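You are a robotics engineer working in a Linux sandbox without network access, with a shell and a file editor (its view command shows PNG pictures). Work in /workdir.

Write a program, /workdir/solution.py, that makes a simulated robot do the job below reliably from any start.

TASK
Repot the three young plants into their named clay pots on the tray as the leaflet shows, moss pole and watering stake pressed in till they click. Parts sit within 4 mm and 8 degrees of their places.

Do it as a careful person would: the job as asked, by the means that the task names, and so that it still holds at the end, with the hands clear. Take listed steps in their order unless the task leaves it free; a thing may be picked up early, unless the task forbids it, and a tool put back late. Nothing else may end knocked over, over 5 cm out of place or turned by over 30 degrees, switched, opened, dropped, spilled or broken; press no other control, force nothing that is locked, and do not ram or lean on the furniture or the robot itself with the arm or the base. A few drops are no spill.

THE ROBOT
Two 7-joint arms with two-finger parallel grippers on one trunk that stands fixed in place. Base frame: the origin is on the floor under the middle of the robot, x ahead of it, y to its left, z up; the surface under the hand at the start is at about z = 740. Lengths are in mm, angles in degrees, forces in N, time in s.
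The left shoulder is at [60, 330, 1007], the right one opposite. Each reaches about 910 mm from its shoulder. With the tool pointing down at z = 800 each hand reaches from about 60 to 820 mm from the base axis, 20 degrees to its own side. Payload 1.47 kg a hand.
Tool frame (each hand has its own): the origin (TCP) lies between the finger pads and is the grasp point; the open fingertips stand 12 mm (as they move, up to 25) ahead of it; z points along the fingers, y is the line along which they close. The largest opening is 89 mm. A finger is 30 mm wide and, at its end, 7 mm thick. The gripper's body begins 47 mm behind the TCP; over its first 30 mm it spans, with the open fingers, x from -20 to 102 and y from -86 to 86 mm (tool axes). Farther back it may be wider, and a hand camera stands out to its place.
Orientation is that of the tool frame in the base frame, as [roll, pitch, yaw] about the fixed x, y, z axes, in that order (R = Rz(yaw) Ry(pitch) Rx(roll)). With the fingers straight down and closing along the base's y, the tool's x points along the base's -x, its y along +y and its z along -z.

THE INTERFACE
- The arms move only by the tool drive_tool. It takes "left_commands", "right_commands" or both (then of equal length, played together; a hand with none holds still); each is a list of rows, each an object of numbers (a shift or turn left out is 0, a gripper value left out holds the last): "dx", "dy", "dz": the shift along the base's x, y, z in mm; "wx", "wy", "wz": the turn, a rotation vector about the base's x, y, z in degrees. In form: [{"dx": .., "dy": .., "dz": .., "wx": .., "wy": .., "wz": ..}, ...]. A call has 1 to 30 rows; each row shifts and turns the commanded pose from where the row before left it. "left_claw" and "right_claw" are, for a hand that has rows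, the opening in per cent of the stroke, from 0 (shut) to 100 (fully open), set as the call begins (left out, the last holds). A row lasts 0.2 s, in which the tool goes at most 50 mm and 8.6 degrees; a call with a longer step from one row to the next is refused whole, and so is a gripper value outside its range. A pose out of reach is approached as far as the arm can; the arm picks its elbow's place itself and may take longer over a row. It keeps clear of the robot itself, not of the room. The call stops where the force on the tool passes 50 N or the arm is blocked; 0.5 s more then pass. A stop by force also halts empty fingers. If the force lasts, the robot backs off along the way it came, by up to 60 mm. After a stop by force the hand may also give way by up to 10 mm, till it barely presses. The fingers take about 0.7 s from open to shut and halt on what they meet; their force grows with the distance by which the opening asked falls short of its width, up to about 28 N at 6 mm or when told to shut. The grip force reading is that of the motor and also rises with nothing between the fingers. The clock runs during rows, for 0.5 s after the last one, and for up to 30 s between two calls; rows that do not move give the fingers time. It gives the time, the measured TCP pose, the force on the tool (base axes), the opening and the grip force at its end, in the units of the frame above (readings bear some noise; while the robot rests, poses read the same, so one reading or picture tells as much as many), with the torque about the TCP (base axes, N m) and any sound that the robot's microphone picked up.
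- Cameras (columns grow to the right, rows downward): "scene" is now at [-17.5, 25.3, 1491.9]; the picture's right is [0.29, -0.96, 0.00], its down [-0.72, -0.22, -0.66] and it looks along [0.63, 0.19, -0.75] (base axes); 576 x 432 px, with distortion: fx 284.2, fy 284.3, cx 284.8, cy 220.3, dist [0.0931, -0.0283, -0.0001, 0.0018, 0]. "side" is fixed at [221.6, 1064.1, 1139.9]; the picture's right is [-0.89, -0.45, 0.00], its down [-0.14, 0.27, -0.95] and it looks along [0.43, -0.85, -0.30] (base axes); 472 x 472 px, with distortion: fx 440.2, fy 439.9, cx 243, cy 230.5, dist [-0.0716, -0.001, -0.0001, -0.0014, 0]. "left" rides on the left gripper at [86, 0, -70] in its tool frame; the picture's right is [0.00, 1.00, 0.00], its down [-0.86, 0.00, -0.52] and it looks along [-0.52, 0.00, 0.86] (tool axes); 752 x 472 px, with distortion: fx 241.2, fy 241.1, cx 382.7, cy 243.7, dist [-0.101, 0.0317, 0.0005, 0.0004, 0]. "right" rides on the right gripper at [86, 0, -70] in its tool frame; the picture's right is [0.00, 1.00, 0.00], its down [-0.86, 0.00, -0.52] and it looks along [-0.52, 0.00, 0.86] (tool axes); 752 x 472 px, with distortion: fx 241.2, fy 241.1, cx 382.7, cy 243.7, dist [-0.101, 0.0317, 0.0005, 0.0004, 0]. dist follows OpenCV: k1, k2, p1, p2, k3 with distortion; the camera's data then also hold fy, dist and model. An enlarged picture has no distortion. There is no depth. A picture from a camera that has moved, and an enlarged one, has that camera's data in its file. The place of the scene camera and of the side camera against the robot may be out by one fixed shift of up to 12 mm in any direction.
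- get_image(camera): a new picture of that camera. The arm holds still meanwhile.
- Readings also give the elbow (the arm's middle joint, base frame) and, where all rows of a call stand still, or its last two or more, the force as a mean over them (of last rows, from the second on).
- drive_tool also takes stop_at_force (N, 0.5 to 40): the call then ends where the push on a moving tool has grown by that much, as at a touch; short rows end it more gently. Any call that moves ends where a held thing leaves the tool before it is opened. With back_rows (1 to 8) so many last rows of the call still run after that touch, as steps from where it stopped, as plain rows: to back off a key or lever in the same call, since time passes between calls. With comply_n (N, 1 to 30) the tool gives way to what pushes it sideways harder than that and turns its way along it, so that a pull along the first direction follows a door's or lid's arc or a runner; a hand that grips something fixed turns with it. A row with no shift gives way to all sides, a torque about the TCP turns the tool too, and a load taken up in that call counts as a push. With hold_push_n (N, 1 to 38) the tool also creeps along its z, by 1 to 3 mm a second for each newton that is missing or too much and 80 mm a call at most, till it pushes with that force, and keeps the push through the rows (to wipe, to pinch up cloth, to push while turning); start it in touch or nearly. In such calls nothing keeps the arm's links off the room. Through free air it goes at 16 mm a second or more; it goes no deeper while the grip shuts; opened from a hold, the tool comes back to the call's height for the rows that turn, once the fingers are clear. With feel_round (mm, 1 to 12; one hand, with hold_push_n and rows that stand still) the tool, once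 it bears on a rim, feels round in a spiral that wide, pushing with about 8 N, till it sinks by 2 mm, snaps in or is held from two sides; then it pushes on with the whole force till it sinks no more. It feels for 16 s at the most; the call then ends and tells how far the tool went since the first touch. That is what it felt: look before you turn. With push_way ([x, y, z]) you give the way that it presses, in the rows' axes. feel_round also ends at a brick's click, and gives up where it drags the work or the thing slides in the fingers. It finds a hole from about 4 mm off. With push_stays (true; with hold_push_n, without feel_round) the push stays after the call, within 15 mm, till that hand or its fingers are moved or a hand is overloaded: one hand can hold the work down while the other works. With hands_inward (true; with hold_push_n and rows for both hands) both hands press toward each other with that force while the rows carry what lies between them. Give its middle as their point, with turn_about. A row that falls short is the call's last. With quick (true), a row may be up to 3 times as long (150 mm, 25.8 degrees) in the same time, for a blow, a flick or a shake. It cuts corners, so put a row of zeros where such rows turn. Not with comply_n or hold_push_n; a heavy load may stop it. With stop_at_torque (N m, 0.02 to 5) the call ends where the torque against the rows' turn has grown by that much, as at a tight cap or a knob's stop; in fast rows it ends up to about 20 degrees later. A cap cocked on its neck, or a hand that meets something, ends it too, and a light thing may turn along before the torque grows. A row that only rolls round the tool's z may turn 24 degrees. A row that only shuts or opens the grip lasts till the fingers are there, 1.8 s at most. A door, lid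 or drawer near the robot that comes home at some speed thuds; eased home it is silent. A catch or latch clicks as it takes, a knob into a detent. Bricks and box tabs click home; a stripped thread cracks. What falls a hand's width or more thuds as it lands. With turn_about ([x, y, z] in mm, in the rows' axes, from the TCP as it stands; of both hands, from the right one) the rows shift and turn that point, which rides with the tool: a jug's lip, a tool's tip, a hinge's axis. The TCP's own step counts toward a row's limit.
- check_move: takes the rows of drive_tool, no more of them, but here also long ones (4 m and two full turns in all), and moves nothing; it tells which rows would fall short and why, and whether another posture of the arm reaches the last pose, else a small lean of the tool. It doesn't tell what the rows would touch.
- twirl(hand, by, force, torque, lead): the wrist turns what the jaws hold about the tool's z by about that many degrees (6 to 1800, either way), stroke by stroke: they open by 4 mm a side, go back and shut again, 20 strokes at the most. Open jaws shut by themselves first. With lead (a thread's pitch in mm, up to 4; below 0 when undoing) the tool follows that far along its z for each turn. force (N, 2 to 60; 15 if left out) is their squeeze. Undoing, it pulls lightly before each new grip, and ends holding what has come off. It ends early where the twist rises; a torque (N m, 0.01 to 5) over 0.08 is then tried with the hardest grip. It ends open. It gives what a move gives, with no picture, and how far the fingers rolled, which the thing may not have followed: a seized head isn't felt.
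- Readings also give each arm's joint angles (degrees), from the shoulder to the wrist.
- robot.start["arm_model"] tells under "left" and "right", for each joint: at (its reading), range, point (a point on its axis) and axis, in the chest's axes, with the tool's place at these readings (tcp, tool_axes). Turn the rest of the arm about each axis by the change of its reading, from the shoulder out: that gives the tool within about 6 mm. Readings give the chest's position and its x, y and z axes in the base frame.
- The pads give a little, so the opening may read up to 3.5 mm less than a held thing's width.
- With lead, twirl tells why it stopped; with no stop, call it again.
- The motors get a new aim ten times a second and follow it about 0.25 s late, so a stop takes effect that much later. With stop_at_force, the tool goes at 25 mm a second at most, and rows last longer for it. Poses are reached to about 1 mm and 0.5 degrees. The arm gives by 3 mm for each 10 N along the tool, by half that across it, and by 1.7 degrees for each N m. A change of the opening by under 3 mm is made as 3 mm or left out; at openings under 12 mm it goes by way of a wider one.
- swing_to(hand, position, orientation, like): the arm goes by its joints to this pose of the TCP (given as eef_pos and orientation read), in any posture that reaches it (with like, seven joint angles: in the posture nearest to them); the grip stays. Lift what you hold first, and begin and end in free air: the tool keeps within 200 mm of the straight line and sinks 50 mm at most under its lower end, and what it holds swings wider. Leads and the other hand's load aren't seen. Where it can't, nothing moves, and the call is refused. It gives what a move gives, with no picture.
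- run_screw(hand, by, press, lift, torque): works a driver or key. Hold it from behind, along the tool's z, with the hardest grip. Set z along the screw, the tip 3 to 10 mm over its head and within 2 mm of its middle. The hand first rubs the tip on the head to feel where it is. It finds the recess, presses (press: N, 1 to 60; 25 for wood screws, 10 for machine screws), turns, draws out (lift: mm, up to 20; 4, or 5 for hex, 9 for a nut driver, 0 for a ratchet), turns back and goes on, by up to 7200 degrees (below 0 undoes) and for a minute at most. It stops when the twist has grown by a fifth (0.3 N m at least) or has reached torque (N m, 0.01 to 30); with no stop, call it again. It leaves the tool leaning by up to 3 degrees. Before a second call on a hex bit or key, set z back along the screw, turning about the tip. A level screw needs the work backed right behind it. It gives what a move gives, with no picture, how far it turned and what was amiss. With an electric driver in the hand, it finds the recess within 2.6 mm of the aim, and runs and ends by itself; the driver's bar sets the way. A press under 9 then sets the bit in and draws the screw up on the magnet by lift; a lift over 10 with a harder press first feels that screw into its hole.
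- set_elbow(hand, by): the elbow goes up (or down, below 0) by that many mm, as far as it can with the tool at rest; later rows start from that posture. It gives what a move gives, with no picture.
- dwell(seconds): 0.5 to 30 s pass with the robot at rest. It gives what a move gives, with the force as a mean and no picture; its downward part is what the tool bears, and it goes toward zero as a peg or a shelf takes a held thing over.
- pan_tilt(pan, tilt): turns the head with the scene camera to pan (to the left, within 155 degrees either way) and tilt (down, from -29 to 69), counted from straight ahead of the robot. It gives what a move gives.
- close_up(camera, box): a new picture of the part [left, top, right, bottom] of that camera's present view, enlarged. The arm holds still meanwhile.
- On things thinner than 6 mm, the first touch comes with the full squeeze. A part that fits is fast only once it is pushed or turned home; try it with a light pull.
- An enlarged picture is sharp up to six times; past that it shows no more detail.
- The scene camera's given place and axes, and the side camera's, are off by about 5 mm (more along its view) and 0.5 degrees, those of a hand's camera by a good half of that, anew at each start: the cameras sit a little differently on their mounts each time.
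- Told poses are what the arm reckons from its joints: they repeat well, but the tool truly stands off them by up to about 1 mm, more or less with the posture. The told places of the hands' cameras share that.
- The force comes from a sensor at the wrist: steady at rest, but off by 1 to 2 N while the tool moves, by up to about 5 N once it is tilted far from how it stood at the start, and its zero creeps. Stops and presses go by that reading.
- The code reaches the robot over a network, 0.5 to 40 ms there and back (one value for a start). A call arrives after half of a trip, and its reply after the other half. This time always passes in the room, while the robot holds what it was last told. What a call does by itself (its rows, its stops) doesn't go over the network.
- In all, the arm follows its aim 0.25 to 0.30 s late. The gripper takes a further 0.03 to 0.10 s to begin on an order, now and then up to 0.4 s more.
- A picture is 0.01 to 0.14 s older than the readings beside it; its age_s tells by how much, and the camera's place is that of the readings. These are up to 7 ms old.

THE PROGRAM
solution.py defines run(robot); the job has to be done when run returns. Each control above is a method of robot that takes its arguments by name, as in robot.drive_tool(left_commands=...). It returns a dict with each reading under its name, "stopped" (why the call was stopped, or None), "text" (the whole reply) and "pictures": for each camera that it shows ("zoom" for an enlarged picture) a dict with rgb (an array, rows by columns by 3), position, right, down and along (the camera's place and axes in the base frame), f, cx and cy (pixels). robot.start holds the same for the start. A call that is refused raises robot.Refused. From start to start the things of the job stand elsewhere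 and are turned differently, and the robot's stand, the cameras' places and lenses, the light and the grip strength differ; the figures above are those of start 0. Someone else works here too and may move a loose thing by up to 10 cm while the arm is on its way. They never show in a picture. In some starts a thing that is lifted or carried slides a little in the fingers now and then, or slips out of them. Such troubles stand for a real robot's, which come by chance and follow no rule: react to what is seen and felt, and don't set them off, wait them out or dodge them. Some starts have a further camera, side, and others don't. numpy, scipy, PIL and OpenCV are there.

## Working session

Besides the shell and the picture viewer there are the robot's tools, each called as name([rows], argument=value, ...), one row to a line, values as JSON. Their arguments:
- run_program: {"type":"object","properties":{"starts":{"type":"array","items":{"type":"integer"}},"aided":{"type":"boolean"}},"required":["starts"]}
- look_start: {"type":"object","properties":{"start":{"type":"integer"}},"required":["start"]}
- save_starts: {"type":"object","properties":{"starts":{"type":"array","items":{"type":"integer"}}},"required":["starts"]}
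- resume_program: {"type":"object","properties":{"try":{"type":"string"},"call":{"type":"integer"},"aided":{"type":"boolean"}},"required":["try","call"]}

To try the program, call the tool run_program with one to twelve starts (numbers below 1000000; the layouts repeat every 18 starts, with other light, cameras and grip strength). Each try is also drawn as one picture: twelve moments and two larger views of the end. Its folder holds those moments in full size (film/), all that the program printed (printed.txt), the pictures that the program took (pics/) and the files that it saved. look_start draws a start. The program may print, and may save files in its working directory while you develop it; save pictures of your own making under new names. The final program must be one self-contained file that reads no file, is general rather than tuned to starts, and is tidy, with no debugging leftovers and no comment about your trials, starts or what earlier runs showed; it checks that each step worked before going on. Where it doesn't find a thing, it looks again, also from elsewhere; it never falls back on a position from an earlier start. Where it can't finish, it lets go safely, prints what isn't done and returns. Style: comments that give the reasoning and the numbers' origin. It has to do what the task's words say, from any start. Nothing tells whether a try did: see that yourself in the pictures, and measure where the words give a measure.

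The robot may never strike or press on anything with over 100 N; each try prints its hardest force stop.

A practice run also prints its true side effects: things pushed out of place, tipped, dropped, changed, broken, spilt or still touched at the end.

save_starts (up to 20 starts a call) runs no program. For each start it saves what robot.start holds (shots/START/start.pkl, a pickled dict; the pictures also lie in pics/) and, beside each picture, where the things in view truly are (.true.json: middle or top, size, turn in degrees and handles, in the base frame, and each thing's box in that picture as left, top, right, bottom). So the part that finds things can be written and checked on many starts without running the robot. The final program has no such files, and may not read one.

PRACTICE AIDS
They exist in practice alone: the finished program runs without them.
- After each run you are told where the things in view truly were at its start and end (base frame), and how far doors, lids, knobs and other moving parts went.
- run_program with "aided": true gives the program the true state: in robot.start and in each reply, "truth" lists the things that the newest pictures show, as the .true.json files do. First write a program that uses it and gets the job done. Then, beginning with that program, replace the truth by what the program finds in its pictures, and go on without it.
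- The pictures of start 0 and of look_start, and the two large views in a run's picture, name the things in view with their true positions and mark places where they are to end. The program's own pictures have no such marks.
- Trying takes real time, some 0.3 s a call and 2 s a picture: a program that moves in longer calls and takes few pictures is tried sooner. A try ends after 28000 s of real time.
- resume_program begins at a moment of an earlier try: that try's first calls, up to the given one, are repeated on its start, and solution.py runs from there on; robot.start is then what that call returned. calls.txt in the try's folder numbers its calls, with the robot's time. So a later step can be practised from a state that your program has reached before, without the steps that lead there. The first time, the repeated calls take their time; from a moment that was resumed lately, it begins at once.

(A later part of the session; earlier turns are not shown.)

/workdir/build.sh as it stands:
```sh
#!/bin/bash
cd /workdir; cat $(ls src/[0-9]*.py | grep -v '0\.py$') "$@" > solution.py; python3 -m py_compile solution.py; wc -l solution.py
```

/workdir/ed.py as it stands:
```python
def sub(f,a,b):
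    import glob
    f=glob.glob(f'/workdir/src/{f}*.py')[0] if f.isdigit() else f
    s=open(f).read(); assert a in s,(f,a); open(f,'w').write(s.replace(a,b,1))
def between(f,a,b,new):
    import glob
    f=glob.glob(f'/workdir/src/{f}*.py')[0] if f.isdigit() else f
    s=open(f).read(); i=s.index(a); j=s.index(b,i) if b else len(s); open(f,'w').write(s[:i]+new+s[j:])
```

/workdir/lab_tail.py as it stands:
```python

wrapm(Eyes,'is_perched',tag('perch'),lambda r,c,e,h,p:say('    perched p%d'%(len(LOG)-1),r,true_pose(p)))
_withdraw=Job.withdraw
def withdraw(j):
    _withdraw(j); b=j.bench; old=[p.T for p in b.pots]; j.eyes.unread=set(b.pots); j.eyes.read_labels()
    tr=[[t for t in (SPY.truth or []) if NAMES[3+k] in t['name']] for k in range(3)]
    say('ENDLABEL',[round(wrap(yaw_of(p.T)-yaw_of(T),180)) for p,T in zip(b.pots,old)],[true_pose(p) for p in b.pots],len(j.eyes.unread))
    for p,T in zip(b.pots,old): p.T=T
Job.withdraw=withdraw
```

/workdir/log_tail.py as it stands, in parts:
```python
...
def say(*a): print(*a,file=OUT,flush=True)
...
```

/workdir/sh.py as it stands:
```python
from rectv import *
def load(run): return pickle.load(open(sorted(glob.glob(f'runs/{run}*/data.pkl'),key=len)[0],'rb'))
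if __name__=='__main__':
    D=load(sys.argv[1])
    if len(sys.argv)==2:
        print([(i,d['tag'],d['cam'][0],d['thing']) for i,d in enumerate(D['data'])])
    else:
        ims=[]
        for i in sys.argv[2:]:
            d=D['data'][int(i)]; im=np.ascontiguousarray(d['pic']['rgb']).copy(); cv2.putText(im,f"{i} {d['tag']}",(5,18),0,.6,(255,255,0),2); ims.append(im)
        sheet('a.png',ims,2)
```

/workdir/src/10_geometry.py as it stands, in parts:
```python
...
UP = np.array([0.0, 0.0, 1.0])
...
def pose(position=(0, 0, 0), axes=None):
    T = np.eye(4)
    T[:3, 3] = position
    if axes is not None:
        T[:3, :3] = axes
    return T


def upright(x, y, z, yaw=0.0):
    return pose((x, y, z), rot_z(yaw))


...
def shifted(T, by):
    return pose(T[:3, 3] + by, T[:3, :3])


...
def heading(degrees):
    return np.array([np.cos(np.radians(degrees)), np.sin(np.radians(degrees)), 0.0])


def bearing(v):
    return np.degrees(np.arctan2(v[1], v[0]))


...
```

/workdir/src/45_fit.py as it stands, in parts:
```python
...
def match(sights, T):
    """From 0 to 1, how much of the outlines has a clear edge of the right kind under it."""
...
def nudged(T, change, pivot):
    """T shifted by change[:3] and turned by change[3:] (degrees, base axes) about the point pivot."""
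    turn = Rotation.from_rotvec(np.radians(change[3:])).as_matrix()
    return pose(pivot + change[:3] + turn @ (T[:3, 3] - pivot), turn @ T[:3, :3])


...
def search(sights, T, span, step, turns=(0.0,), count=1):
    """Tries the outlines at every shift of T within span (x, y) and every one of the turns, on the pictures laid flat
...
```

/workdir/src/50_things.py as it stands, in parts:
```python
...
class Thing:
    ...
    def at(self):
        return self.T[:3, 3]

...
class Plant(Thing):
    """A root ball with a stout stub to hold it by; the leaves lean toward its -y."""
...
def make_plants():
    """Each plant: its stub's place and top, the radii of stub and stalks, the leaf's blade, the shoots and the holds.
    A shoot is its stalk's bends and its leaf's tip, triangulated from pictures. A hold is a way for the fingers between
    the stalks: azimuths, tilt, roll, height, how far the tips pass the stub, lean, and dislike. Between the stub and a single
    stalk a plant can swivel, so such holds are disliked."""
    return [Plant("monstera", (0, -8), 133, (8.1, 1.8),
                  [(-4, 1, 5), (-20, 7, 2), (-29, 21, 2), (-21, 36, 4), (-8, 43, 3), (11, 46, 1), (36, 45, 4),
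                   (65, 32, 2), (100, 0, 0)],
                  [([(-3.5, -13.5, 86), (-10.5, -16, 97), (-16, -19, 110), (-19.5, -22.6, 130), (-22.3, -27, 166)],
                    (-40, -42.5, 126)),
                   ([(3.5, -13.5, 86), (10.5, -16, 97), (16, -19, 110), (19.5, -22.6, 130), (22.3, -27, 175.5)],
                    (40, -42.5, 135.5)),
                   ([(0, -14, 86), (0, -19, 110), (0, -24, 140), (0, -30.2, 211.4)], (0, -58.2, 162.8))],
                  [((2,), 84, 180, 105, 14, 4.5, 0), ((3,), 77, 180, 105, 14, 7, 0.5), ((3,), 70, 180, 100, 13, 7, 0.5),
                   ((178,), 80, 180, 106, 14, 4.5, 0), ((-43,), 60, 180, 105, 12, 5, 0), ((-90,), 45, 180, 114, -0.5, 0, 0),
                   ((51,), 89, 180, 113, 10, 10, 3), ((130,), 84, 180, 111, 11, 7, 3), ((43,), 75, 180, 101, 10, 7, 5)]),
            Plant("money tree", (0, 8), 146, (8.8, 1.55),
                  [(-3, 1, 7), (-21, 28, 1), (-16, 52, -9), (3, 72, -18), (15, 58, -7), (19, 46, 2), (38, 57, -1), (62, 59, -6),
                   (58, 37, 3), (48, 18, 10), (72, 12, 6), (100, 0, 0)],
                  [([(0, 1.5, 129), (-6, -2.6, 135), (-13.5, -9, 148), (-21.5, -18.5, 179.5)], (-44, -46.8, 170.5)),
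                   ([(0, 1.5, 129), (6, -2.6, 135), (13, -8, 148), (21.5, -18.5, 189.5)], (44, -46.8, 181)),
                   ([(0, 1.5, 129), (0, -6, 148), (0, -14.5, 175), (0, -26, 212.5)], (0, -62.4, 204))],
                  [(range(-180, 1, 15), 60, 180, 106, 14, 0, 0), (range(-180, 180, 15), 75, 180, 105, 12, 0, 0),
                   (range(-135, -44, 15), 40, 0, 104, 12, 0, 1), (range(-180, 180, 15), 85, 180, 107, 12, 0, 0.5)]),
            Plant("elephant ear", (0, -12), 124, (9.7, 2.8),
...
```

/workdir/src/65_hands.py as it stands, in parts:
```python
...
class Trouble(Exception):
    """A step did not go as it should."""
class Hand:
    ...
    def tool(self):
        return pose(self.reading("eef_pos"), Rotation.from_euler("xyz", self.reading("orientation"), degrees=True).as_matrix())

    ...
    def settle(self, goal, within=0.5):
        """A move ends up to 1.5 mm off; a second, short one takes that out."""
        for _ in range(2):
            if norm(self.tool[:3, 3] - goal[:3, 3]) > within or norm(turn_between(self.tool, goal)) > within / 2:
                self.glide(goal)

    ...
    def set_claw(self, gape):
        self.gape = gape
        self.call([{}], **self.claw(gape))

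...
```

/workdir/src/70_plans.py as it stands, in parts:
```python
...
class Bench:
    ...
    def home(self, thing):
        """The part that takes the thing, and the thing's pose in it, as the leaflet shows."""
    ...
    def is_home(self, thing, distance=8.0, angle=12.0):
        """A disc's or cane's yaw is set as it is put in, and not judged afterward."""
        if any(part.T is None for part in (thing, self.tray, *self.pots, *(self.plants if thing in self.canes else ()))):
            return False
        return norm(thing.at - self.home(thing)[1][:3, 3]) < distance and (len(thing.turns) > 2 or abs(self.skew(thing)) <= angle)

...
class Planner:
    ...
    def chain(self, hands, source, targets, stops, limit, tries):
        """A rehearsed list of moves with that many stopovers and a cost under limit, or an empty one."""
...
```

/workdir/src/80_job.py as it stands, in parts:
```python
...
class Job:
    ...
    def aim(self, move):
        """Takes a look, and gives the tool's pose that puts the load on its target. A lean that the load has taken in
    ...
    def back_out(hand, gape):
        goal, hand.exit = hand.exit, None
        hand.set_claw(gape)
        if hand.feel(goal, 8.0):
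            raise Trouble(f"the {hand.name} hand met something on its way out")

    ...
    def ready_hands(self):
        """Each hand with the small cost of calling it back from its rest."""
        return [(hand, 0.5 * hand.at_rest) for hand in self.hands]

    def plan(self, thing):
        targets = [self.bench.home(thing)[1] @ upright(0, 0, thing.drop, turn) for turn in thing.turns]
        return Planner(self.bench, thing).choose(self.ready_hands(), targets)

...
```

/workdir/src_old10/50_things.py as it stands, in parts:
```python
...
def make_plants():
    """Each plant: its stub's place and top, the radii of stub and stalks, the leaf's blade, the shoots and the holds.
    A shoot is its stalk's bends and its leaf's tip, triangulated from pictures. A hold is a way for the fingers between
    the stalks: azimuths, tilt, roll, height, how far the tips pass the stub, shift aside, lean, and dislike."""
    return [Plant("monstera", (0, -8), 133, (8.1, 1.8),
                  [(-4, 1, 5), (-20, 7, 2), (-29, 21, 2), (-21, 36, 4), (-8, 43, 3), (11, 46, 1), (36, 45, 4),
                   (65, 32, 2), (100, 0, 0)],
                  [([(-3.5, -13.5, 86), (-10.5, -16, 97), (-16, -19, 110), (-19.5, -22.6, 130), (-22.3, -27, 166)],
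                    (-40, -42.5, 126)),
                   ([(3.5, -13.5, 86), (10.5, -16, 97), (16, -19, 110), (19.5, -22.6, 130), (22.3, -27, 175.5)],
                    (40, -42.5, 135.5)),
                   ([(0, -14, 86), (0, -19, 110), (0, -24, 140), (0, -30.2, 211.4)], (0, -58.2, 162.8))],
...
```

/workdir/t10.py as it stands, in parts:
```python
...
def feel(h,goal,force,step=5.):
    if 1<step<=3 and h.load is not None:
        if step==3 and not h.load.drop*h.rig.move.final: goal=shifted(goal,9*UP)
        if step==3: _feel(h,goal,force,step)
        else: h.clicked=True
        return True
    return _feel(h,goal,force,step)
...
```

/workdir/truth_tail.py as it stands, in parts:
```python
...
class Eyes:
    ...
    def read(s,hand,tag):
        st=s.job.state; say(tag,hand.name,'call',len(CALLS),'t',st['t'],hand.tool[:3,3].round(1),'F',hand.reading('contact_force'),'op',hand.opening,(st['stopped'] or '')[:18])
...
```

```bash
cd /workdir && cat o1 o2 | sort -n | cut -c1-150; cat > t83.py <<'EOF'
import glob,re,collections
S=collections.defaultdict(list)
for f in sorted(glob.glob('runs/0[34]*/log.txt')):
    if int(f[5:8])<36 or f[5:8] in('046',): continue
    L=open(f).read().split('\n'); cur=None
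    for l in L:
        m=re.match(r'--- (monstera|money tree|elephant ear) (\w+) az (-?\d+) tilt (\d+) t? ?(final|STOP)',l)
        if l.startswith('---') or l.startswith('==='):
            cur=None
        if m: cur=dict(f=f[5:16],slid=0,tr=0,out=None); S[m[1][:5],int(m[3]),int(m[4]),m[5]].append(cur)
        elif cur is not None:
            q=re.search(r'SLID \[[^\]]*\] \[([^\]]*)\]',l)
            if q: cur['slid']=max(cur['slid'],max(abs(float(x)) for x in q[1].split()))
            if 'TROUBLE' in l: cur['tr']=1
for k in sorted(S):
    v=S[k]
    if k[0]!='money': print(k,len(v),'troubles',sum(c['tr'] for c in v),'swivels',sorted(round(c['slid']) for c in v if c['slid']>2))
EOF
python3 t83.py
```

```text
0 R51/89(7) L-90/45(7) L51/89(3) 18s         | R51/89(7) L-90/45(7) L51/89(3) 32s
1 R-40/60(7) L-40/60(7) L2/84(3) 25s         | R-40/60(7) L-40/60(7) L2/84(3) 38s
2  108s                                      | R51/89(7) L-40/60(7) L45/85(4) 57s
3  86s                                       | R45/75(5) L-40/60(7) L45/85(4) 62s
4 R45/75(5) L-90/45(3) L2/84(3) 10s          | R45/75(5) L-90/45(3) L2/84(3) 24s
5  112s                                      | R45/75(5) R-90/45(7) L45/85(4) 34s
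6 R45/75(5) L-40/60(7) L2/84(3) 43s          | R45/75(5) L45/85(4) 17s
7 R45/75(5) L-90/45(7) L2/84(3) 12s          | R45/75(5) L45/75(5) L2/84(3) 31s
8 R45/75(5) L-40/60(7) L51/89(3) 137s        | R45/75(5) R177/80(14) L45/85(4) 49s
9 R45/75(5) L-40/60(7) L51/89(3) 89s         | R45/75(5) L45/85(4) 12s
10 R45/75(5) L-90/45(7) L51/89(3) 7s          | R45/75(5) L-90/45(7) L51/89(3) 11s
11 R45/75(5) L45/75(5) L2/84(3) 66s           | R45/75(5) L45/75(5) L2/84(3) 57s
12 R45/75(5) L-40/60(7) L2/84(3) 15s          | R45/75(5) L-40/60(7) L2/84(3) 34s
13 R51/89(3) L-90/45(7) L51/89(3) 31s         | R45/75(5) R177/80(14) L45/85(4) 41s
14 R-40/60(7) L-90/45(7) L51/89(3) 11s        | R-40/60(7) L-90/45(7) L51/89(3) 11s
15 R45/75(5) L-90/45(7) L51/89(3) 22s         | R45/75(5) L-90/45(7) L51/89(3) 18s
16 R45/75(5) L-90/45(7) L2/84(3) 13s          | R45/75(5) L-90/45(7) L2/84(3) 53s
17 R45/75(5) L-90/45(7) L2/84(3) 7s           | R-40/60(7) L-40/60(7) L2/84(3) 35s
('eleph', -81, 30, 'final') 32 troubles 0 swivels []
('eleph', -81, 59, 'final') 20 troubles 1 swivels []
('eleph', -20, 72, 'STOP') 15 troubles 1 swivels [3, 4, 5]
('eleph', -1, 77, 'STOP') 3 troubles 0 swivels []
('monst', -165, 70, 'STOP') 2 troubles 0 swivels []
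('monst', -120, 70, 'STOP') 1 troubles 0 swivels []
('monst', -90, 45, 'STOP') 20 troubles 0 swivels []
('monst', -59, 70, 'STOP') 1 troubles 0 swivels [8]
('monst', -45, 70, 'STOP') 1 troubles 0 swivels []
('monst', -40, 60, 'STOP') 17 troubles 0 swivels [3, 5]
('monst', -30, 70, 'STOP') 3 troubles 0 swivels []
('monst', 2, 84, 'final') 10 troubles 0 swivels [3, 4]
('monst', 4, 77, 'STOP') 6 troubles 6 swivels [3]
('monst', 4, 77, 'final') 1 troubles 1 swivels [2]
('monst', 5, 70, 'STOP') 7 troubles 4 swivels []
('monst', 5, 70, 'final') 6 troubles 5 swivels []
('monst', 44, 75, 'STOP') 30 troubles 0 swivels [2, 2, 2, 2, 3, 3, 3, 3, 4, 4, 5]
('monst', 44, 85, 'STOP') 12 troubles 0 swivels [2, 3, 4, 5]
('monst', 44, 85, 'final') 32 troubles 1 swivels [2, 2, 2, 2, 2, 2, 2, 3, 3, 3, 4, 4, 4, 4, 4, 4, 4, 4, 5, 5]
('monst', 51, 89, 'final') 3 troubles 0 swivels [4]
('monst', 177, 80, 'STOP') 2 troubles 0 swivels []
```

```bash
cd /workdir && grep -A12 -- '--- monstera left az 2 tilt 84' runs/047_start91/log.txt | grep -o ' p[0-9]* ' | tr -d '\n'; grep -l 'monstera left az 2 tilt 84' runs/0[234]*/log.txt | wc -l; sed -n '/^def hand_balls/,/^def arm_balls/p' src/*.py | head -50; grep -n 'TROUBLE' runs/04[135]*/log.txt | grep -v 'not where' | cut -c1-130
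```

```text
 p92  p93  p94  p95  p  p95  p96  p  p96  p97 20
def hand_balls(opening):
    """The gripper as balls (x, y, z, radius) in the tool frame, measured on pictures of it."""
    half, tip = opening / 2, tip_reach(opening)

    def block(xs, ys, zs, radius):
        return [(x, y, z, radius) for x in xs for y in ys for z in zs]

    def rod(start, end, radius, count):
        return [(*point, radius) for point in np.linspace(start, end, count)]

    share = np.clip((opening - 10) / 79, 0, 1)
    knuckle, corner = (half + 12, tip - 47), (51.5 + 28.5 * share ** 0.8, -45.5 - 25.5 * share)
    bend = (half + 27, tip - 63)
    side = (block(np.linspace(-11.5, 11.5, 5), [half + 3.5], tip - np.linspace(3.5, 38, 7), 3.5)
            + block((-4, 4), [half + 10], tip - np.linspace(14, 38, 5), 4)
            + [ball for x in (-7, 7) for ball in rod((x, *knuckle), (x, 10 + 0.55 * half, -50), 8, 4)]
            + rod((0, *knuckle), (0, *bend), 7.5, 3) + rod((0, *bend), (0, *corner), 7, 4)
            + rod((0, *corner), (0, 48, corner[1] - 14), 7, 4)
            + block((-14, 15), (0, 14, 28, 41), [-57], 10) + block([0], (0, 14, 27), [-73], 26)
            + block((-16, 17), [39], (-75, -95, -115), 13) + block([0], (0, 21), [-103], 32)
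            + block([0], (0, 14), [-135], 38) + block((-47, -38), [8], (-95, -113), 13)
            + block((83, 99), [7], (-78, -90), 12) + rod((40, 0, -124), (80, 0, -96), 8, 5)
            + rod((0, 0, -165), (0, 0, -250), 42, 4) + [(0, 46, -171, 12)])
    side = np.array(side)
    return np.vstack([side, side[side[:, 1] > 0] * (1, -1, 1, 1)])


def arm_balls(tools, elbows, wrists, forearms):
runs/041_start59/log.txt:18:!!! TROUBLE the cream pot did not come along as it was taken c52 t116
runs/041_start61/log.txt:89:!!! TROUBLE the money tree did not come along as it was taken c225 t430
runs/043_start72/log.txt:100:!!! TROUBLE the money tree did not come along as it was taken c231 t406
runs/043_start76/log.txt:111:!!! TROUBLE the monstera slid down in the fingers c263 t500
runs/045_start78/log.txt:99:!!! TROUBLE the money tree did not come along as it was taken c238 t420
runs/045_start86/log.txt:90:!!! TROUBLE the money tree did not come along as it was taken c207 t419
runs/045_start86/log.txt:141:!!! TROUBLE the moss pole did not come along as it was taken c330 t684
runs/045_start86/log.txt:143:!!! TROUBLE not to be found: moss pole c360 t746
runs/045_start86/log.txt:145:!!! TROUBLE not to be found: moss pole c388 t832
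runs/045_start86/log.txt:147:!!! TROUBLE not to be found: moss pole c416 t918
```

```bash
cd /workdir && python3 sh.py 047_start91 92 93 96 97; grep -h -A14 'monstera left az 2 tilt 84' runs/0[234]*/log.txt | grep -- ' out p\|TROUBLE' | cut -c1-100; grep -A12 -- '--- monstera' runs/047_start92/log.txt | head -8 | cut -c1-130
```

```text
    out p60 monstera ev 237 moved [-0.3 -0.4] y-1 err [ 0 -1  0] y-1
    out p80 monstera ev 238 moved [0.  0.6] y-0 err [0 2 0] y-1
    out p75 monstera ev 240 moved [-0.4  0.8] y-0 err [0 0 0] y-1
    out p78 monstera ev 243 moved [-0.   0.5] y-0 err [-1  1  0] y-1
    out p71 monstera ev 239 moved [0.  1.5] y-0 err [0 1 0] y-1
    out p83 monstera ev 242 moved [-0.8  3. ] y-1 err [-1  2  0] y-3
    out p41 monstera ev 270 moved [-0.2  4.4] y1 err [-1  0  0] y-1
    out p69 monstera ev 271 moved [0.6 2.2] y-0 err [-1  0  0] y-1
    out p81 monstera ev 242 moved [-0.2  0.2] y-0 err [0 0 0] y-1
    out p81 monstera ev 238 moved [-0.8  0.4] y-0 err [0 0 0] y-1
    out p81 monstera ev 239 moved [0.2 1.7] y-0 err [-1  1  0] y-2
    out p76 monstera ev 244 moved [-1.1 -0.6] y-1 err [1 1 0] y-2
    out p81 monstera ev 242 moved [-0.   1.1] y-0 err [-1  1  0] y-1
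    out p76 monstera ev 240 moved [0.5 0.7] y-0 err [1 0 0] y-2
    out p77 monstera ev 239 moved [-0.3  1. ] y-0 err [-1  0  0] y-2
    out p83 monstera ev 241 moved [0.2 1.6] y0 err [0 1 0] y-1
    out p84 monstera ev 238 moved [-0.3  1.4] y0 err [0 1 0] y-1
    out p83 monstera ev 240 moved [-0.1  1.3] y-0 err [0 0 0] y-1
    out p49 monstera ev 273 moved [-0.2  0.7] y0 err [0 0 0] y-1
    out p145 monstera ev 238 moved [-1.1  0.4] y0 err [-1  0  0] y-2
    out p97 monstera ev 246 moved [0.3 0.3] y-3 err [-1  0  0] y-2
--- monstera right az 5 tilt 70 t STOPOVER [ 420. -250.] c259 t456
    entry p72 monstera ev 228 moved [ 0.  -0.8] y-1 err [1 0 0] y0
    feel 5.0 stop short [-54.3 -11.   22.1] F [-0.8  0.2  0.6] c267
!!! TROUBLE the fingers met something on their way to the monstera c267 t474
=== survey c269 t477
   c282 t499 open [9, 12, 13] skew [95.0, -0.6, -0.5] ['err [-1  0  0] y-5', 'err [ 1 -1  0] y-1', 'err [0 1 0] y-2'] [[708, 206],
=== labels c286 t517 [0, 0, 0] [-2, -2, 0] unread 0
--- monstera right az 4 tilt 77 t STOPOVER [560. 310.] c286 t517
```

View /workdir/a.png

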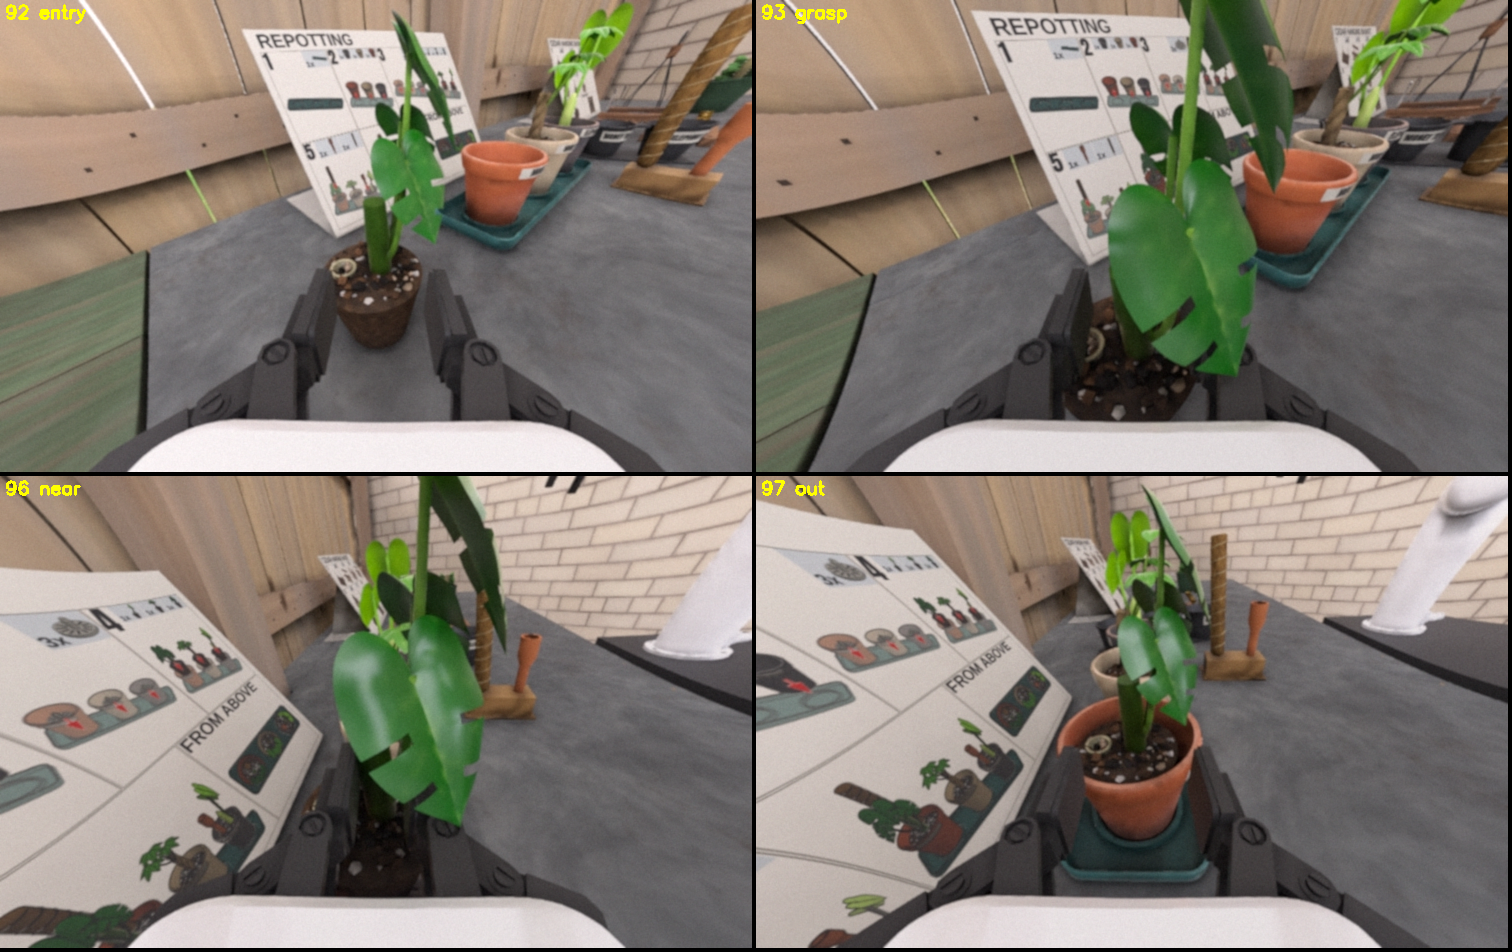

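```bash
cd /workdir && cat > e19.py <<'EOF'
from ed import *
between('50','''                  [((2,), 84, 180, 105, 14, 4.5, 0)''','''            Plant("money tree"''','''                  [((2,), 84, 180, 105, 14, 4.5, 1), ((178,), 80, 180, 106, 14, 4.5, 2),
                   ((44,), 85, 180, 110, 11, 7, 0.5), ((130,), 84, 180, 111, 11, 7, 0), ((-43,), 60, 180, 105, 12, 5, 0),
                   ((43,), 75, 180, 101, 10, 7, 0.5), ((-90,), 45, 180, 114, -0.5, 0, 0)]),
''')
sub('50',''' lean, and dislike. Between the stub and a single
    stalk a plant can swivel, so such holds are disliked."""''',''' lean, and dislike."""''')
EOF
python3 e19.py; diff src/50_things.py src_old10/50_things.py | grep '^<' | cut -c1-160; grep -h 'perched' runs/047*/log.txt | awk '{print $3}' | sort | uniq -c; grep -B2 -A6 'perched.*True' runs/047*/log.txt | cut -c1-150 | head -30; grep -A60 -- '--- monstera left az 5 tilt 70 t final' runs/047_start92/log.txt | tail -n +8 | head -20 | cut -c1-170
```

```text
<         for azimuths, tilt, roll, height, beyond, lean, dislike in self.holds:
<                 tool = pose((*self.stub, height), axes) @ pose((0, 0, beyond - 24))
<     the stalks: azimuths, tilt, roll, height, how far the tips pass the stub, lean, and dislike."""
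<                   [((2,), 84, 180, 105, 14, 4.5, 1), ((178,), 80, 180, 106, 14, 4.5, 2),
<                    ((44,), 85, 180, 110, 11, 7, 0.5), ((130,), 84, 180, 111, 11, 7, 0), ((-43,), 60, 180, 105, 12, 5, 0),
<                    ((43,), 75, 180, 101, 10, 7, 0.5), ((-90,), 45, 180, 114, -0.5, 0, 0)]),
<                   [(range(-180, 1, 15), 60, 180, 106, 14, 0, 0), (range(-180, 180, 15), 75, 180, 105, 12, 0, 0),
<                    (range(-135, -44, 15), 40, 0, 104, 12, 0, 1), (range(-180, 180, 15), 85, 180, 107, 12, 0, 0.5)]),
<                   [((-81,), 30, 0, 102, 13, 0, 0.5), ((-81,), 45, 0, 104, 11, 0, 0),
<                    ((-81,), 60, 180, 105, 11, 0, 0), ((-81,), 75, 180, 106, 10, 0, 0),
<                    ((-22,), 72, 180, 108, 13, 4.5, 0.5), ((-3,), 77, 180, 108, 15, 4.5, 0.5),
<                    ((99,), 85, 180, 104, 13, 0, 12)])]
     38 False
    load m 0.54  err [0 1 1] y-1 TILT 2
    near p102 terracotta p ev 0 moved [0. 0.] y0 err [0 0 0] y1
    near p102 tray ev 0 moved [0. 0.] y0 err [0 0 0] y0
    load m 0.53  err [-1 -1  2] y-1 TILT 2
    feel 4.0 stop short [-0.6  0.4  9.4] F [ 0.7 -0.2 -0.1] c382
    out p103 monstera ev -200 moved [0. 0.] y0 err [ 13 -44 -20] y5 TILT 14
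!!! TROUBLE the monstera is not where it was c385 t763
=== survey c385 t763
!!! TROUBLE not to be found: monstera c413 t834
=== survey c413 t834
   HEARD ['heard: thud'] 419
!!! TROUBLE not to be found: monstera c441 t936
=== survey c441 t936
!!! TROUBLE not to be found: monstera c469 t1043
=== labels c476 t1080 [-5, -4, 0] [-7, -6, 0] unread 0
ENDLABEL [-5, -4, 0] ['err [-1 -3  3] y-4 TILT 5', 'err [-1 -1  0] y-2', 'err [0 1 0] y1'] 0
END c476 t1080 cpu 549
```

```bash
cd /workdir && cat > fault2_tail.py <<'EOF'

FAULTED=set(); RNG=[]
def rng(j):
    if not RNG: RNG.append(np.random.default_rng(int(abs(j.bench.tray.at[0]*1000))))
    return RNG[0]
_grasp=Job.grasp
def grasp(j,m):
    _grasp(j,m); t,h=m.thing,m.hand
    if isinstance(t,Cane) and t not in FAULTED and not j.bench.is_home(t):
        FAULTED.add(t); say('######## FAULT high grip',t.name)
        h.set_claw(m.gape); h.settle(shifted(h.tool,15*UP),1.); h.set_claw(0); t.T=shifted(t.T,15*UP)
Job.grasp=grasp
_lower=Job.lower
def lower(j,m):
    t,h=m.thing,m.hand
    if isinstance(t,Pot) and m.final and t not in FAULTED:
        FAULTED.add(t); w=heading(rng(j).uniform(0,360)); say('######## FAULT perch',t.name,bearing(w).round())
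        seat=j.aim(m); foot=m.target[:3,3]; seat=nudged(seat,np.r_[6*w,7*np.cross(w,UP)],foot)
        h.settle(shifted(seat,20*UP),.7); h.feel(shifted(seat,-9*UP),3.,3.); return True
    return _lower(j,m)
Job.lower=lower
_bring=Job.bring
def twist(j,pot,by):
    T0=pot.T; turn=upright(*pot.at,by)@pose(-pot.at)
    for m in Planner(j.bench,pot).chain(j.ready_hands(),pot.T,[turn@pot.T],0,np.inf,20):
        j.grasp(m); m.hand.feel(turn@m.hand.tool,8.,1.); m.hand.exit=m.hand.tool@pose(m.way_out); j.back_out(m.hand,m.release)
def bring(j,p):
    b=j.bench
    if p in b.plants and ('tw',p) not in FAULTED and rng(j).random()<.5:
        FAULTED.add(('tw',p)); inside=rng(j).random()<.5; say('######## FAULT twist',p.name,'inside' if inside else '')
        twist(j,b.home(p)[0],rng(j).choice([-1,1])*rng(j).uniform(10,20))
        if inside: _bring(j,p)
        else: j.move=j.plan(p)[0]
        raise Trouble('fault '+p.name)
    FAULTED.add(('tw',p)); _bring(j,p)
Job.bring=bring
EOF
./build.sh log_tail.py lab_tail.py fault2_tail.py
```

```text
2392 solution.py
```

run_program(starts=[102,103,104,105], aided=true)

```text
start 102: the program ran to its end; ended at 1030 s after 575 calls; force stops 0; side effects: none; picture: runs/048_start102/film.png
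truly, at the start (base frame, mm): windowsill tray middle [716.0, 187.0, 750.0], turned -87.0 degrees; terracotta windowsill pot middle [729.0, 558.0, 790.0], turned 3.0 degrees; drain disc middle [463.0, 223.0, 755.0], turned -141.0 degrees; young monstera middle [748.0, -114.0, 861.0], turned 8.0 degrees; cream windowsill pot middle [533.0, 644.0, 790.0], turned 117.0 degrees; drain disc middle [573.0, 132.0, 755.0], turned 23.0 degrees; young money tree middle [634.0, -131.0, 856.0], turned 8.0 degrees; slate windowsill pot middle [515.0, 463.0, 790.0], turned -36.0 degrees; drain disc middle [470.0, 329.0, 755.0], turned 152.0 degrees; young elephant ear middle [520.0, -145.0, 872.0], turned 8.0 degrees; moss pole middle [564.0, 4.0, 857.0], turned -104.0 degrees; watering stake middle [506.0, 19.0, 808.0], turned -104.0 degrees; cane block middle [535.0, 11.0, 759.0], turned -104.0 degrees; nursery pack middle [633.0, -121.0, 777.0], turned -82.0 degrees
truly, at the end (base frame, mm): windowsill tray middle [716.0, 187.0, 750.0], turned -87.0 degrees; terracotta windowsill pot middle [708.0, 320.0, 794.0], turned -91.0 degrees; drain disc middle [717.0, 186.0, 764.0], turned -148.0 degrees; young monstera middle [699.0, 321.0, 869.0], turned -87.0 degrees; cream windowsill pot middle [715.0, 187.0, 794.0], turned 94.0 degrees; drain disc middle [724.0, 53.0, 764.0], turned 28.0 degrees; young money tree middle [707.0, 186.0, 865.0], turned -88.0 degrees; slate windowsill pot middle [724.0, 52.0, 794.0], turned -88.0 degrees; drain disc middle [709.0, 318.0, 764.0], turned 155.0 degrees; young elephant ear middle [728.0, 44.0, 881.0], turned 23.0 degrees; moss pole middle [730.0, 323.0, 908.0], turned -89.0 degrees; watering stake middle [716.0, 72.0, 859.0],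 turned -116.0 degrees
Looking again, as fault elephant ear.
Looking again, as the money tree is not where it was.
Looking again, as the moss pole did not come along as it was taken.
Looking again, as the watering stake did not come along as it was taken.
All three plants are repotted.

start 103: the program ran to its end; ended at 1305 s after 708 calls; force stops 0; side effects: none; picture: runs/048_start103/film.png
truly, at the start (base frame, mm): windowsill tray middle [722.0, 142.0, 750.0], turned -95.0 degrees; terracotta windowsill pot middle [721.0, 513.0, 790.0], turned 69.0 degrees; drain disc middle [499.0, 163.0, 755.0], turned -152.0 degrees; young monstera middle [776.0, -184.0, 861.0], turned -2.0 degrees; cream windowsill pot middle [559.0, 529.0, 790.0], turned 73.0 degrees; drain disc middle [427.0, -78.0, 755.0], turned -130.0 degrees; young money tree middle [661.0, -182.0, 856.0], turned -2.0 degrees; slate windowsill pot middle [543.0, 307.0, 790.0], turned 2.0 degrees; drain disc middle [514.0, 54.0, 755.0], turned -175.0 degrees; young elephant ear middle [546.0, -178.0, 872.0], turned -2.0 degrees; moss pole middle [595.0, -62.0, 857.0], turned -90.0 degrees; watering stake middle [535.0, -62.0, 808.0], turned -90.0 degrees; cane block middle [565.0, -62.0, 759.0], turned -90.0 degrees; nursery pack middle [662.0, -172.0, 777.0], turned -92.0 degrees; cedar slat middle [525.0, -515.0, 750.0], turned -88.0 degrees
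truly, at the end (base frame, mm): windowsill tray middle [722.0, 141.0, 750.0], turned -95.0 degrees; terracotta windowsill pot middle [733.0, 276.0, 794.0], turned 87.0 degrees; drain disc middle [733.0, 276.0, 764.0], turned -157.0 degrees; young monstera middle [724.0, 277.0, 869.0], turned -94.0 degrees; cream windowsill pot middle [720.0, 141.0, 794.0], turned 86.0 degrees; drain disc middle [710.0, 8.0, 764.0], turned -66.0 degrees; young money tree middle [706.0, 142.0, 865.0], turned -95.0 degrees; slate windowsill pot middle [711.0, 7.0, 794.0], turned 84.0 degrees; drain disc middle [721.0, 141.0, 764.0], turned 176.0 degrees; young elephant ear middle [714.0, -2.0, 881.0], turned 16.0 degrees; moss pole middle [754.0, 274.0, 908.0], turned -62.0 degrees; watering stake middle [706.0, 28.0, 859.0], turned -41.0 degrees
truly, parts that move: brown carton right wall turns from 90 (shut) to 0 (open) degrees: 2 at the start, 2 to 2 on the way, 2 at the end; brown carton back top flap turns from 90 (shut) to 0 (open) degrees: 0 at the start, 0 to 0 on the way, 0 at the end
Looking again, as the drain disc for the slate pot is not where it was.
Looking again, as the elephant ear did not come along as it was taken.
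Looking again, as fault money tree.
Looking again, as the moss pole did not come along as it was taken.
Looking again, as the watering stake did not come along as it was taken.
All three plants are repotted.

start 104: the program ran to its end; ended at 1070 s after 579 calls; force stops 0; side effects: none; picture: runs/048_start104/film.png
truly, at the start (base frame, mm): windowsill tray middle [732.0, 227.0, 750.0], turned -94.0 degrees; terracotta windowsill pot middle [732.0, 550.0, 790.0], turned 111.0 degrees; drain disc middle [560.0, 333.0, 755.0], turned 58.0 degrees; young monstera middle [776.0, -90.0, 861.0], turned 20.0 degrees; cream windowsill pot middle [532.0, 650.0, 790.0], turned 7.0 degrees; drain disc middle [572.0, 142.0, 755.0], turned -51.0 degrees; young money tree middle [669.0, -130.0, 856.0], turned 20.0 degrees; slate windowsill pot middle [511.0, 481.0, 790.0], turned 98.0 degrees; drain disc middle [421.0, 128.0, 755.0], turned 77.0 degrees; young elephant ear middle [560.0, -167.0, 872.0], turned 20.0 degrees; moss pole middle [572.0, 45.0, 857.0], turned -89.0 degrees; watering stake middle [512.0, 44.0, 808.0], turned -89.0 degrees; cane block middle [542.0, 44.0, 759.0], turned -89.0 degrees; nursery pack middle [665.0, -120.0, 777.0], turned -70.0 degrees; cedar slat middle [525.0, -415.0, 750.0], turned -88.0 degrees; cedar slat middle [577.0, -419.0, 750.0], turned -91.0 degrees
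truly, at the end (base frame, mm): windowsill tray middle [732.0, 227.0, 750.0], turned -94.0 degrees; terracotta windowsill pot middle [740.0, 361.0, 794.0], turned 89.0 degrees; drain disc middle [738.0, 362.0, 764.0], turned 55.0 degrees; young monstera middle [731.0, 364.0, 869.0], turned -92.0 degrees; cream windowsill pot middle [732.0, 226.0, 794.0], turned -94.0 degrees; drain disc middle [729.0, 227.0, 764.0], turned -62.0 degrees; young money tree middle [722.0, 228.0, 865.0], turned -95.0 degrees; slate windowsill pot middle [722.0, 94.0, 794.0], turned 86.0 degrees; drain disc middle [722.0, 93.0, 764.0], turned 54.0 degrees; young elephant ear middle [727.0, 84.0, 881.0], turned 16.0 degrees; moss pole middle [761.0, 362.0, 908.0], turned -63.0 degrees; watering stake middle [718.0, 114.0, 859.0], turned -73.0 degrees
Looking again, as fault money tree.
Looking again, as the moss pole did not come along as it was taken.
Looking again, as the watering stake did not come along as it was taken.
All three plants are repotted.

start 105: the program ran to its end; ended at 987 s after 555 calls; force stops 0; side effects: none; picture: runs/048_start105/film.png
truly, at the start (base frame, mm): windowsill tray middle [720.0, 230.0, 750.0], turned -90.0 degrees; terracotta windowsill pot middle [724.0, 608.0, 790.0], turned -55.0 degrees; drain disc middle [491.0, 215.0, 755.0], turned 172.0 degrees; young monstera middle [812.0, -173.0, 861.0], turned -25.0 degrees; cream windowsill pot middle [514.0, 606.0, 790.0], turned 111.0 degrees; drain disc middle [522.0, 125.0, 755.0], turned -153.0 degrees; young money tree middle [707.0, -126.0, 856.0], turned -25.0 degrees; slate windowsill pot middle [467.0, 405.0, 790.0], turned 114.0 degrees; drain disc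 middle [592.0, 268.0, 755.0], turned 55.0 degrees; young elephant ear middle [603.0, -76.0, 872.0], turned -25.0 degrees; moss pole middle [599.0, 41.0, 857.0], turned -90.0 degrees; watering stake middle [539.0, 41.0, 808.0], turned -90.0 degrees; cane block middle [569.0, 41.0, 759.0], turned -90.0 degrees; nursery pack middle [711.0, -117.0, 777.0], turned -115.0 degrees; cedar slat middle [525.0, -415.0, 750.0], turned -88.0 degrees; cedar slat middle [577.0, -419.0, 750.0], turned -91.0 degrees
truly, at the end (base frame, mm): windowsill tray middle [720.0, 230.0, 750.0], turned -90.0 degrees; terracotta windowsill pot middle [720.0, 367.0, 794.0], turned -72.0 degrees; drain disc middle [722.0, 230.0, 764.0], turned -180.0 degrees; young monstera middle [712.0, 368.0, 869.0], turned -88.0 degrees; cream windowsill pot middle [720.0, 230.0, 794.0], turned 89.0 degrees; drain disc middle [721.0, 95.0, 764.0], turned -156.0 degrees; young money tree middle [710.0, 231.0, 865.0], turned -91.0 degrees; slate windowsill pot middle [720.0, 96.0, 794.0], turned 90.0 degrees; drain disc middle [721.0, 366.0, 764.0], turned 50.0 degrees; young elephant ear middle [724.0, 87.0, 881.0], turned 21.0 degrees; moss pole middle [599.0, 41.0, 857.0], turned -90.0 degrees; watering stake middle [539.0, 41.0, 808.0], turned -90.0 degrees
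Looking again, as fault elephant ear.
Looking again, as fault monstera.
Looking again, as no grip found for the terracotta pot.
Looking again, as no grip found for the terracotta pot.
Looking again, as no grip found for the terracotta pot.
Not in place: terracotta pot, moss pole, watering stake.
```

```bash
cd /workdir && for s in 102 103 104 105; do echo "== $s"; grep -- 'FAULT\|perched\|TROUBLE\|=== labels\|SLID!\|^--- .* pot\|ENDLABEL' runs/048_start$s/log.txt | cut -c1-100 | tr '\n' '|' | sed 's/  */ /g; s/######## //g' | cut -c1-1900; echo; done; grep -A14 'FAULT high' runs/048_start102/log.txt | cut -c1-130
```

```text
== 102
=== labels c20 t37 [4, -63, -35] [-89, 24, 52] unread 0|--- terracotta pot left az 0 tilt 9 t final c20 t37|FAULT perch terracotta pot -81.0| perched p12 False err [1 0 0] y3|--- cream pot left az -30 tilt 9 final c42 t86|FAULT perch cream pot 109.0| perched p18 True err [-5 0 9] y-1 TILT 5|--- cream pot left az -60 tilt 9 final c64 t122| perched p24 False err [1 2 0] y-1|--- slate pot left az -60 tilt 9 final c86 t153|FAULT perch slate pot -115.0| perched p30 True err [ 3 -2 9] y3 TILT 9|--- slate pot left az -135 tilt 9 final c108 t188| perched p36 False err [1 0 0] y-1|=== labels c138 t228 [-3, 0, 1] [-3, 0, 1] unread 0|--- drain disc for the terracotta pot left az 0 tilt 0 final c138 t228|--- drain disc for the cream pot left az 0 tilt 0 final c157 t260|--- drain disc for the slate pot left az 0 tilt 15 t final c182 t298|FAULT twist elephant ear |--- slate pot left az -135 tilt 9 final c204 t338|!!! TROUBLE fault elephant ear c214 t366|=== labels c229 t399 [0, 0, 17] [-3, 0, 18] unread 0|--- slate pot left az -135 tilt 9 final c229 t399| perched p71 False err [2 1 0] y1|=== labels c255 t437 [0, 0, -1] [-3, 0, -1] unread 0|!!! TROUBLE the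 money tree is not where it was c307 t534|=== labels c325 t573 [0, 1, 0] [-3, 1, -1] unread 0|FAULT high grip moss pole| lift p116 SLID! m 0.94/131 [ 7.8 0.9 12.3] [-0. -1. 0.]|!!! TROUBLE the moss pole did not come along as it was taken c430 t775|FAULT high grip watering stake| lift p130 SLID! m 0.89/127 [ 8.4 -0. 11.8] [-0. 0. 0.]|!!! TROUBLE the watering stake did not come along as it was taken c494 t891|=== labels c575 t1029 [-1, 0, 0] [-4, 1, -1] unread 0|ENDLABEL [-1, 0, 0] ['err [1 2 0] y0', 'err [1 0 0] y0', 'err [1 0 0] y0'] 0|

== 103
=== labels c19 t38 [68, 72, 6] [-17, -13, -79] unread 0|--- terracotta pot left az -30 tilt 9 final c19 t38|FAULT perch terracotta pot -139.0| perched p12 True err [-1 -5 8] y4 TILT 8|--- terracotta pot left az -165 tilt 9 t final c41 t89| perched p18 False err [0 0 0] y6|--- cream pot left az -135 tilt 9 t final c64 t122|FAULT perch cream pot -98.0| perched p24 True err [ 0 -5 6] y-2 TILT 6|--- cream pot left az -135 tilt 9 t final c89 t161| perched p30 False err [-1 1 0] y-1|--- slate pot left az -177 tilt 17 final c108 t188|FAULT perch slate pot 53.0| perched p36 True err [3 5 7] y7 TILT 5|--- slate pot left az -135 tilt 9 final c132 t225| perched p42 False err [-1 0 0] y8|=== labels c163 t265 [-6, 2, -7] [-6, 2, -7] unread 0|--- terracotta pot left az -165 tilt 9 t final c163 t265| perched p52 False err [0 1 0] y-2|--- slate pot left az -135 tilt 9 final c183 t294| perched p58 False err [0 0 0] y1|=== labels c210 t332 [2, 0, -1] [2, 2, -1] unread 0|--- drain disc for the terracotta pot left az 0 tilt 0 final c210 t332|--- drain disc for the cream pot left az 0 tilt 8 t final c231 t370|--- drain disc for the slate pot left az -30 tilt 15 t final c252 t407|!!! TROUBLE the drain disc for the slate pot is not where it was c256 t420|---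 drain disc for the slate pot right az -59 tilt 15 t final c267 t439| lift p86 SLID! m 0.44/196 [-13.6 10.4 2.4] [-3. -2. -5.]|!!! TROUBLE the elephant ear did not come along as it was taken c303 t520|=== labels c320 t560 [0, 0, 0] [2, 2, -1] unread 0|FAULT twist money tree inside|--- cream pot left az -135 tilt 9 t final c364 t632|!!! TROUBLE fault money tree c420 t748|=== labels c436 t781 [0, -14, 0] [2, -12, -1] unread 0|--- cream pot left az -135 tilt 9 t final c457 t820| perched p131 False err [0 1 0] y-1|=== labels c481 t860 [0, 1, 0] [2, 1, -1] unread 0|FAULT high grip moss pole| lift p158 SLID! m 0.94/129 [12.8 -0.4 11. ] [ 0. -1

== 104
=== labels c19 t37 [-68, 9, -82] [26, -77, 12] unread 0|--- terracotta pot left az -60 tilt 9 final c19 t37|FAULT perch terracotta pot -117.0| perched p12 True err [-5 0 8] y-4 TILT 8|--- terracotta pot left az -60 tilt 9 final c41 t90| perched p18 False err [1 1 0] y-3|--- cream pot left az 165 tilt 9 final c61 t118|FAULT perch cream pot 159.0| perched p24 True err [-5 0 7] y7 TILT 5|--- cream pot left az 29 tilt 9 t final c86 t157| perched p30 False err [0 1 0] y6|--- slate pot left az -165 tilt 9 t final c106 t185|FAULT perch slate pot 124.0| perched p36 True err [-4 4 11] y3 TILT 9|--- slate pot left az -135 tilt 9 final c127 t219| perched p42 False err [ 0 -1 0] y0|=== labels c157 t261 [3, -6, 1] [3, -6, 1] unread 0|--- cream pot left az -30 tilt 9 final c157 t261| perched p52 False err [1 0 0] y0|=== labels c182 t296 [0, 0, 0] [3, 0, 1] unread 0|--- drain disc for the terracotta pot left az 0 tilt 0 final c182 t296|--- drain disc for the cream pot left az 0 tilt 0 final c203 t334|--- drain disc for the slate pot left az 59 tilt 15 t final c227 t376|FAULT twist money tree |--- cream pot left az -30 tilt 9 final c273 t452|!!!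 TROUBLE fault money tree c285 t478|=== labels c300 t535 [0, -20, 0] [3, -20, 1] unread 0|--- cream pot left az -30 tilt 9 final c300 t535| perched p91 False err [1 1 0] y0|=== labels c324 t568 [0, 0, 0] [3, 0, 1] unread 0|FAULT high grip moss pole| lift p123 SLID! m 0.90/132 [ 8.8 -0.2 12.6] [ 0. -1. -0.]|!!! TROUBLE the moss pole did not come along as it was taken c456 t840|FAULT high grip watering stake| lift p137 SLID! m 0.86/127 [ 4.9 0.3 13.8] [-0. 0. 0.]|!!! TROUBLE the watering stake did not come along as it was taken c517 t951|=== labels c579 t1069 [0, 0, -1] [3, 0, 0] unread 0|ENDLABEL [0, 0, -1] ['err [1 1 0] y0', 'err [1 1 0] y0', 'err [0 0 0] y0'] 0|

== 105
=== labels c19 t36 [-55, -70, -66] [35, 20, 24] unread 0|--- terracotta pot left az -135 tilt 9 t final c19 t36|FAULT perch terracotta pot 167.0| perched p12 True err [-1 3 11] y0 TILT 10|--- terracotta pot left az -165 tilt 9 t final c40 t81| perched p18 False err [0 0 0] y1|--- cream pot left az -30 tilt 9 final c62 t114|FAULT perch cream pot 31.0| perched p24 True err [5 0 7] y-4 TILT 6|--- cream pot left az -30 tilt 9 final c85 t152| perched p30 False err [ 0 -1 0] y-4|--- slate pot left az -152 tilt 17 t final c106 t184|FAULT perch slate pot 166.0| perched p36 True err [-6 -1 6] y-2 TILT 6|--- slate pot left az -135 tilt 9 t final c128 t218| perched p42 False err [1 0 0] y-4|=== labels c156 t256 [-1, 5, 5] [-1, 5, 4] unread 0|--- cream pot left az -135 tilt 9 final c156 t256| perched p52 False err [0 1 0] y1|=== labels c181 t291 [0, -1, 0] [-1, -1, 4] unread 0|--- drain disc for the terracotta pot left az 0 tilt 0 final c181 t291|--- drain disc for the cream pot left az 0 tilt 0 final c200 t325|--- drain disc for the slate pot left az 0 tilt 8 t final c221 t359|FAULT twist elephant ear inside|--- slate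 pot left az -135 tilt 9 t final c244 t400|!!! TROUBLE fault elephant ear c295 t492|=== labels c310 t523 [0, 0, -19] [-1, -1, -15] unread 0|--- slate pot left az -135 tilt 9 t final c329 t556| perched p101 False err [ 0 -1 0] y0|=== labels c354 t595 [0, 0, 1] [-1, -1, 1] unread 0|FAULT twist monstera inside|--- terracotta pot left az -165 tilt 9 t final c424 t719|!!! TROUBLE fault monstera c507 t889|=== labels c522 t921 [18, 0, 0] [17, -1, 1] unread 0|!!! TROUBLE no grip found for the terracotta pot c522 t921|=== labels c536 t951 [0, 0, 0] [17, -1, 1] unread 0|!!! TROUBLE no grip found for the terracotta pot c536 t951|=== labels c550 t984 [0, 0, 0] [17, -1, 1] unread 0|!!! TROUBLE no grip found for the terracotta pot c550 t984|=== labels c555 t987 [0, 0, 0] [17, -1,

######## FAULT high grip moss pole
    lift p116 SLID! m 0.94/131 [ 7.8  0.9 12.3] [-0. -1.  0.]
!!! TROUBLE the moss pole did not come along as it was taken c430 t775
    load m 0.93 SLID [ 7.9  0.7 12.3] [-0.1 -1.2  0.2] err [3 0 2] y0
    feel 4.0 stop short [ 0.6  0.2 10.1] F [0.3 0.6 0.6] c436
    out p118 moss pole ev 112 moved [-1.  -0.7] y0 err [0 1 0] y0
=== survey c441 t791
   c452 t809 open [12, 13] skew [0.4, -0.5, 0.5] ['err [ 0 -1  0] y1', 'err [ 0 -1  0] y1', 'err [1 0 0] y0'] [[716, 187], [635, -
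--- moss pole left az -45 tilt 45  final c452 t809
    entry p122 moss pole ev 112 moved [-0.4  1.2] y-0 err [0 2 0] y0
    grasp p123 moss pole ev 109 moved [ 0.2 -0.8] y-0 err [0 1 0] y0
    lift p124  m 0.81/131 [-2.2  0.6  2.2] [-0. -2.  0.]
  lifted c465 t841 op 24.8 gf 23.5
    near p125 monstera ev 0 moved [0. 0.] y0 err [ 0 -1  0] y1
    near p125 tray ev 0 moved [0. 0.] y0 err [0 0 0] y0
--
######## FAULT high grip watering stake
    lift p130 SLID! m 0.89/127 [ 8.4 -0.  11.8] [-0.  0.  0.]
!!! TROUBLE the watering stake did not come along as it was taken c494 t891
    load m 0.90 SLID [ 8.6 -0.  11.4] [-0.  -0.1  0. ] err [0 1 2] y0
    feel 4.0 stop short [ 0.4 -0.4 42.6] F [-0.2  0.7  1.5] c499
    load m 0.87  err [0 1 2] y0
    feel 4.0 stop short [-0.2 -0.3 42.6] F [0.1 0.4 1. ] c502
    load m 0.88  err [0 1 2] y0
    feel 4.0 stop short [ 0.3 -0.2 42.8] F [0.1 0.4 1. ] c507
    load m 0.85  err [1 1 2] y0
    feel 4.0 stop short [-0.   0.5 36.4] F [-0.2  0.7  0.2] c511
    load m 0.87  err [1 1 2] y0
    feel 4.0 stop short [-0.4 -0.1 10.9] F [0.1 0.6 1.2] c515
    out p136 watering sta ev 104 moved [-0.9 -1. ] y0 err [0 0 0] y0
=== survey c520 t921
```

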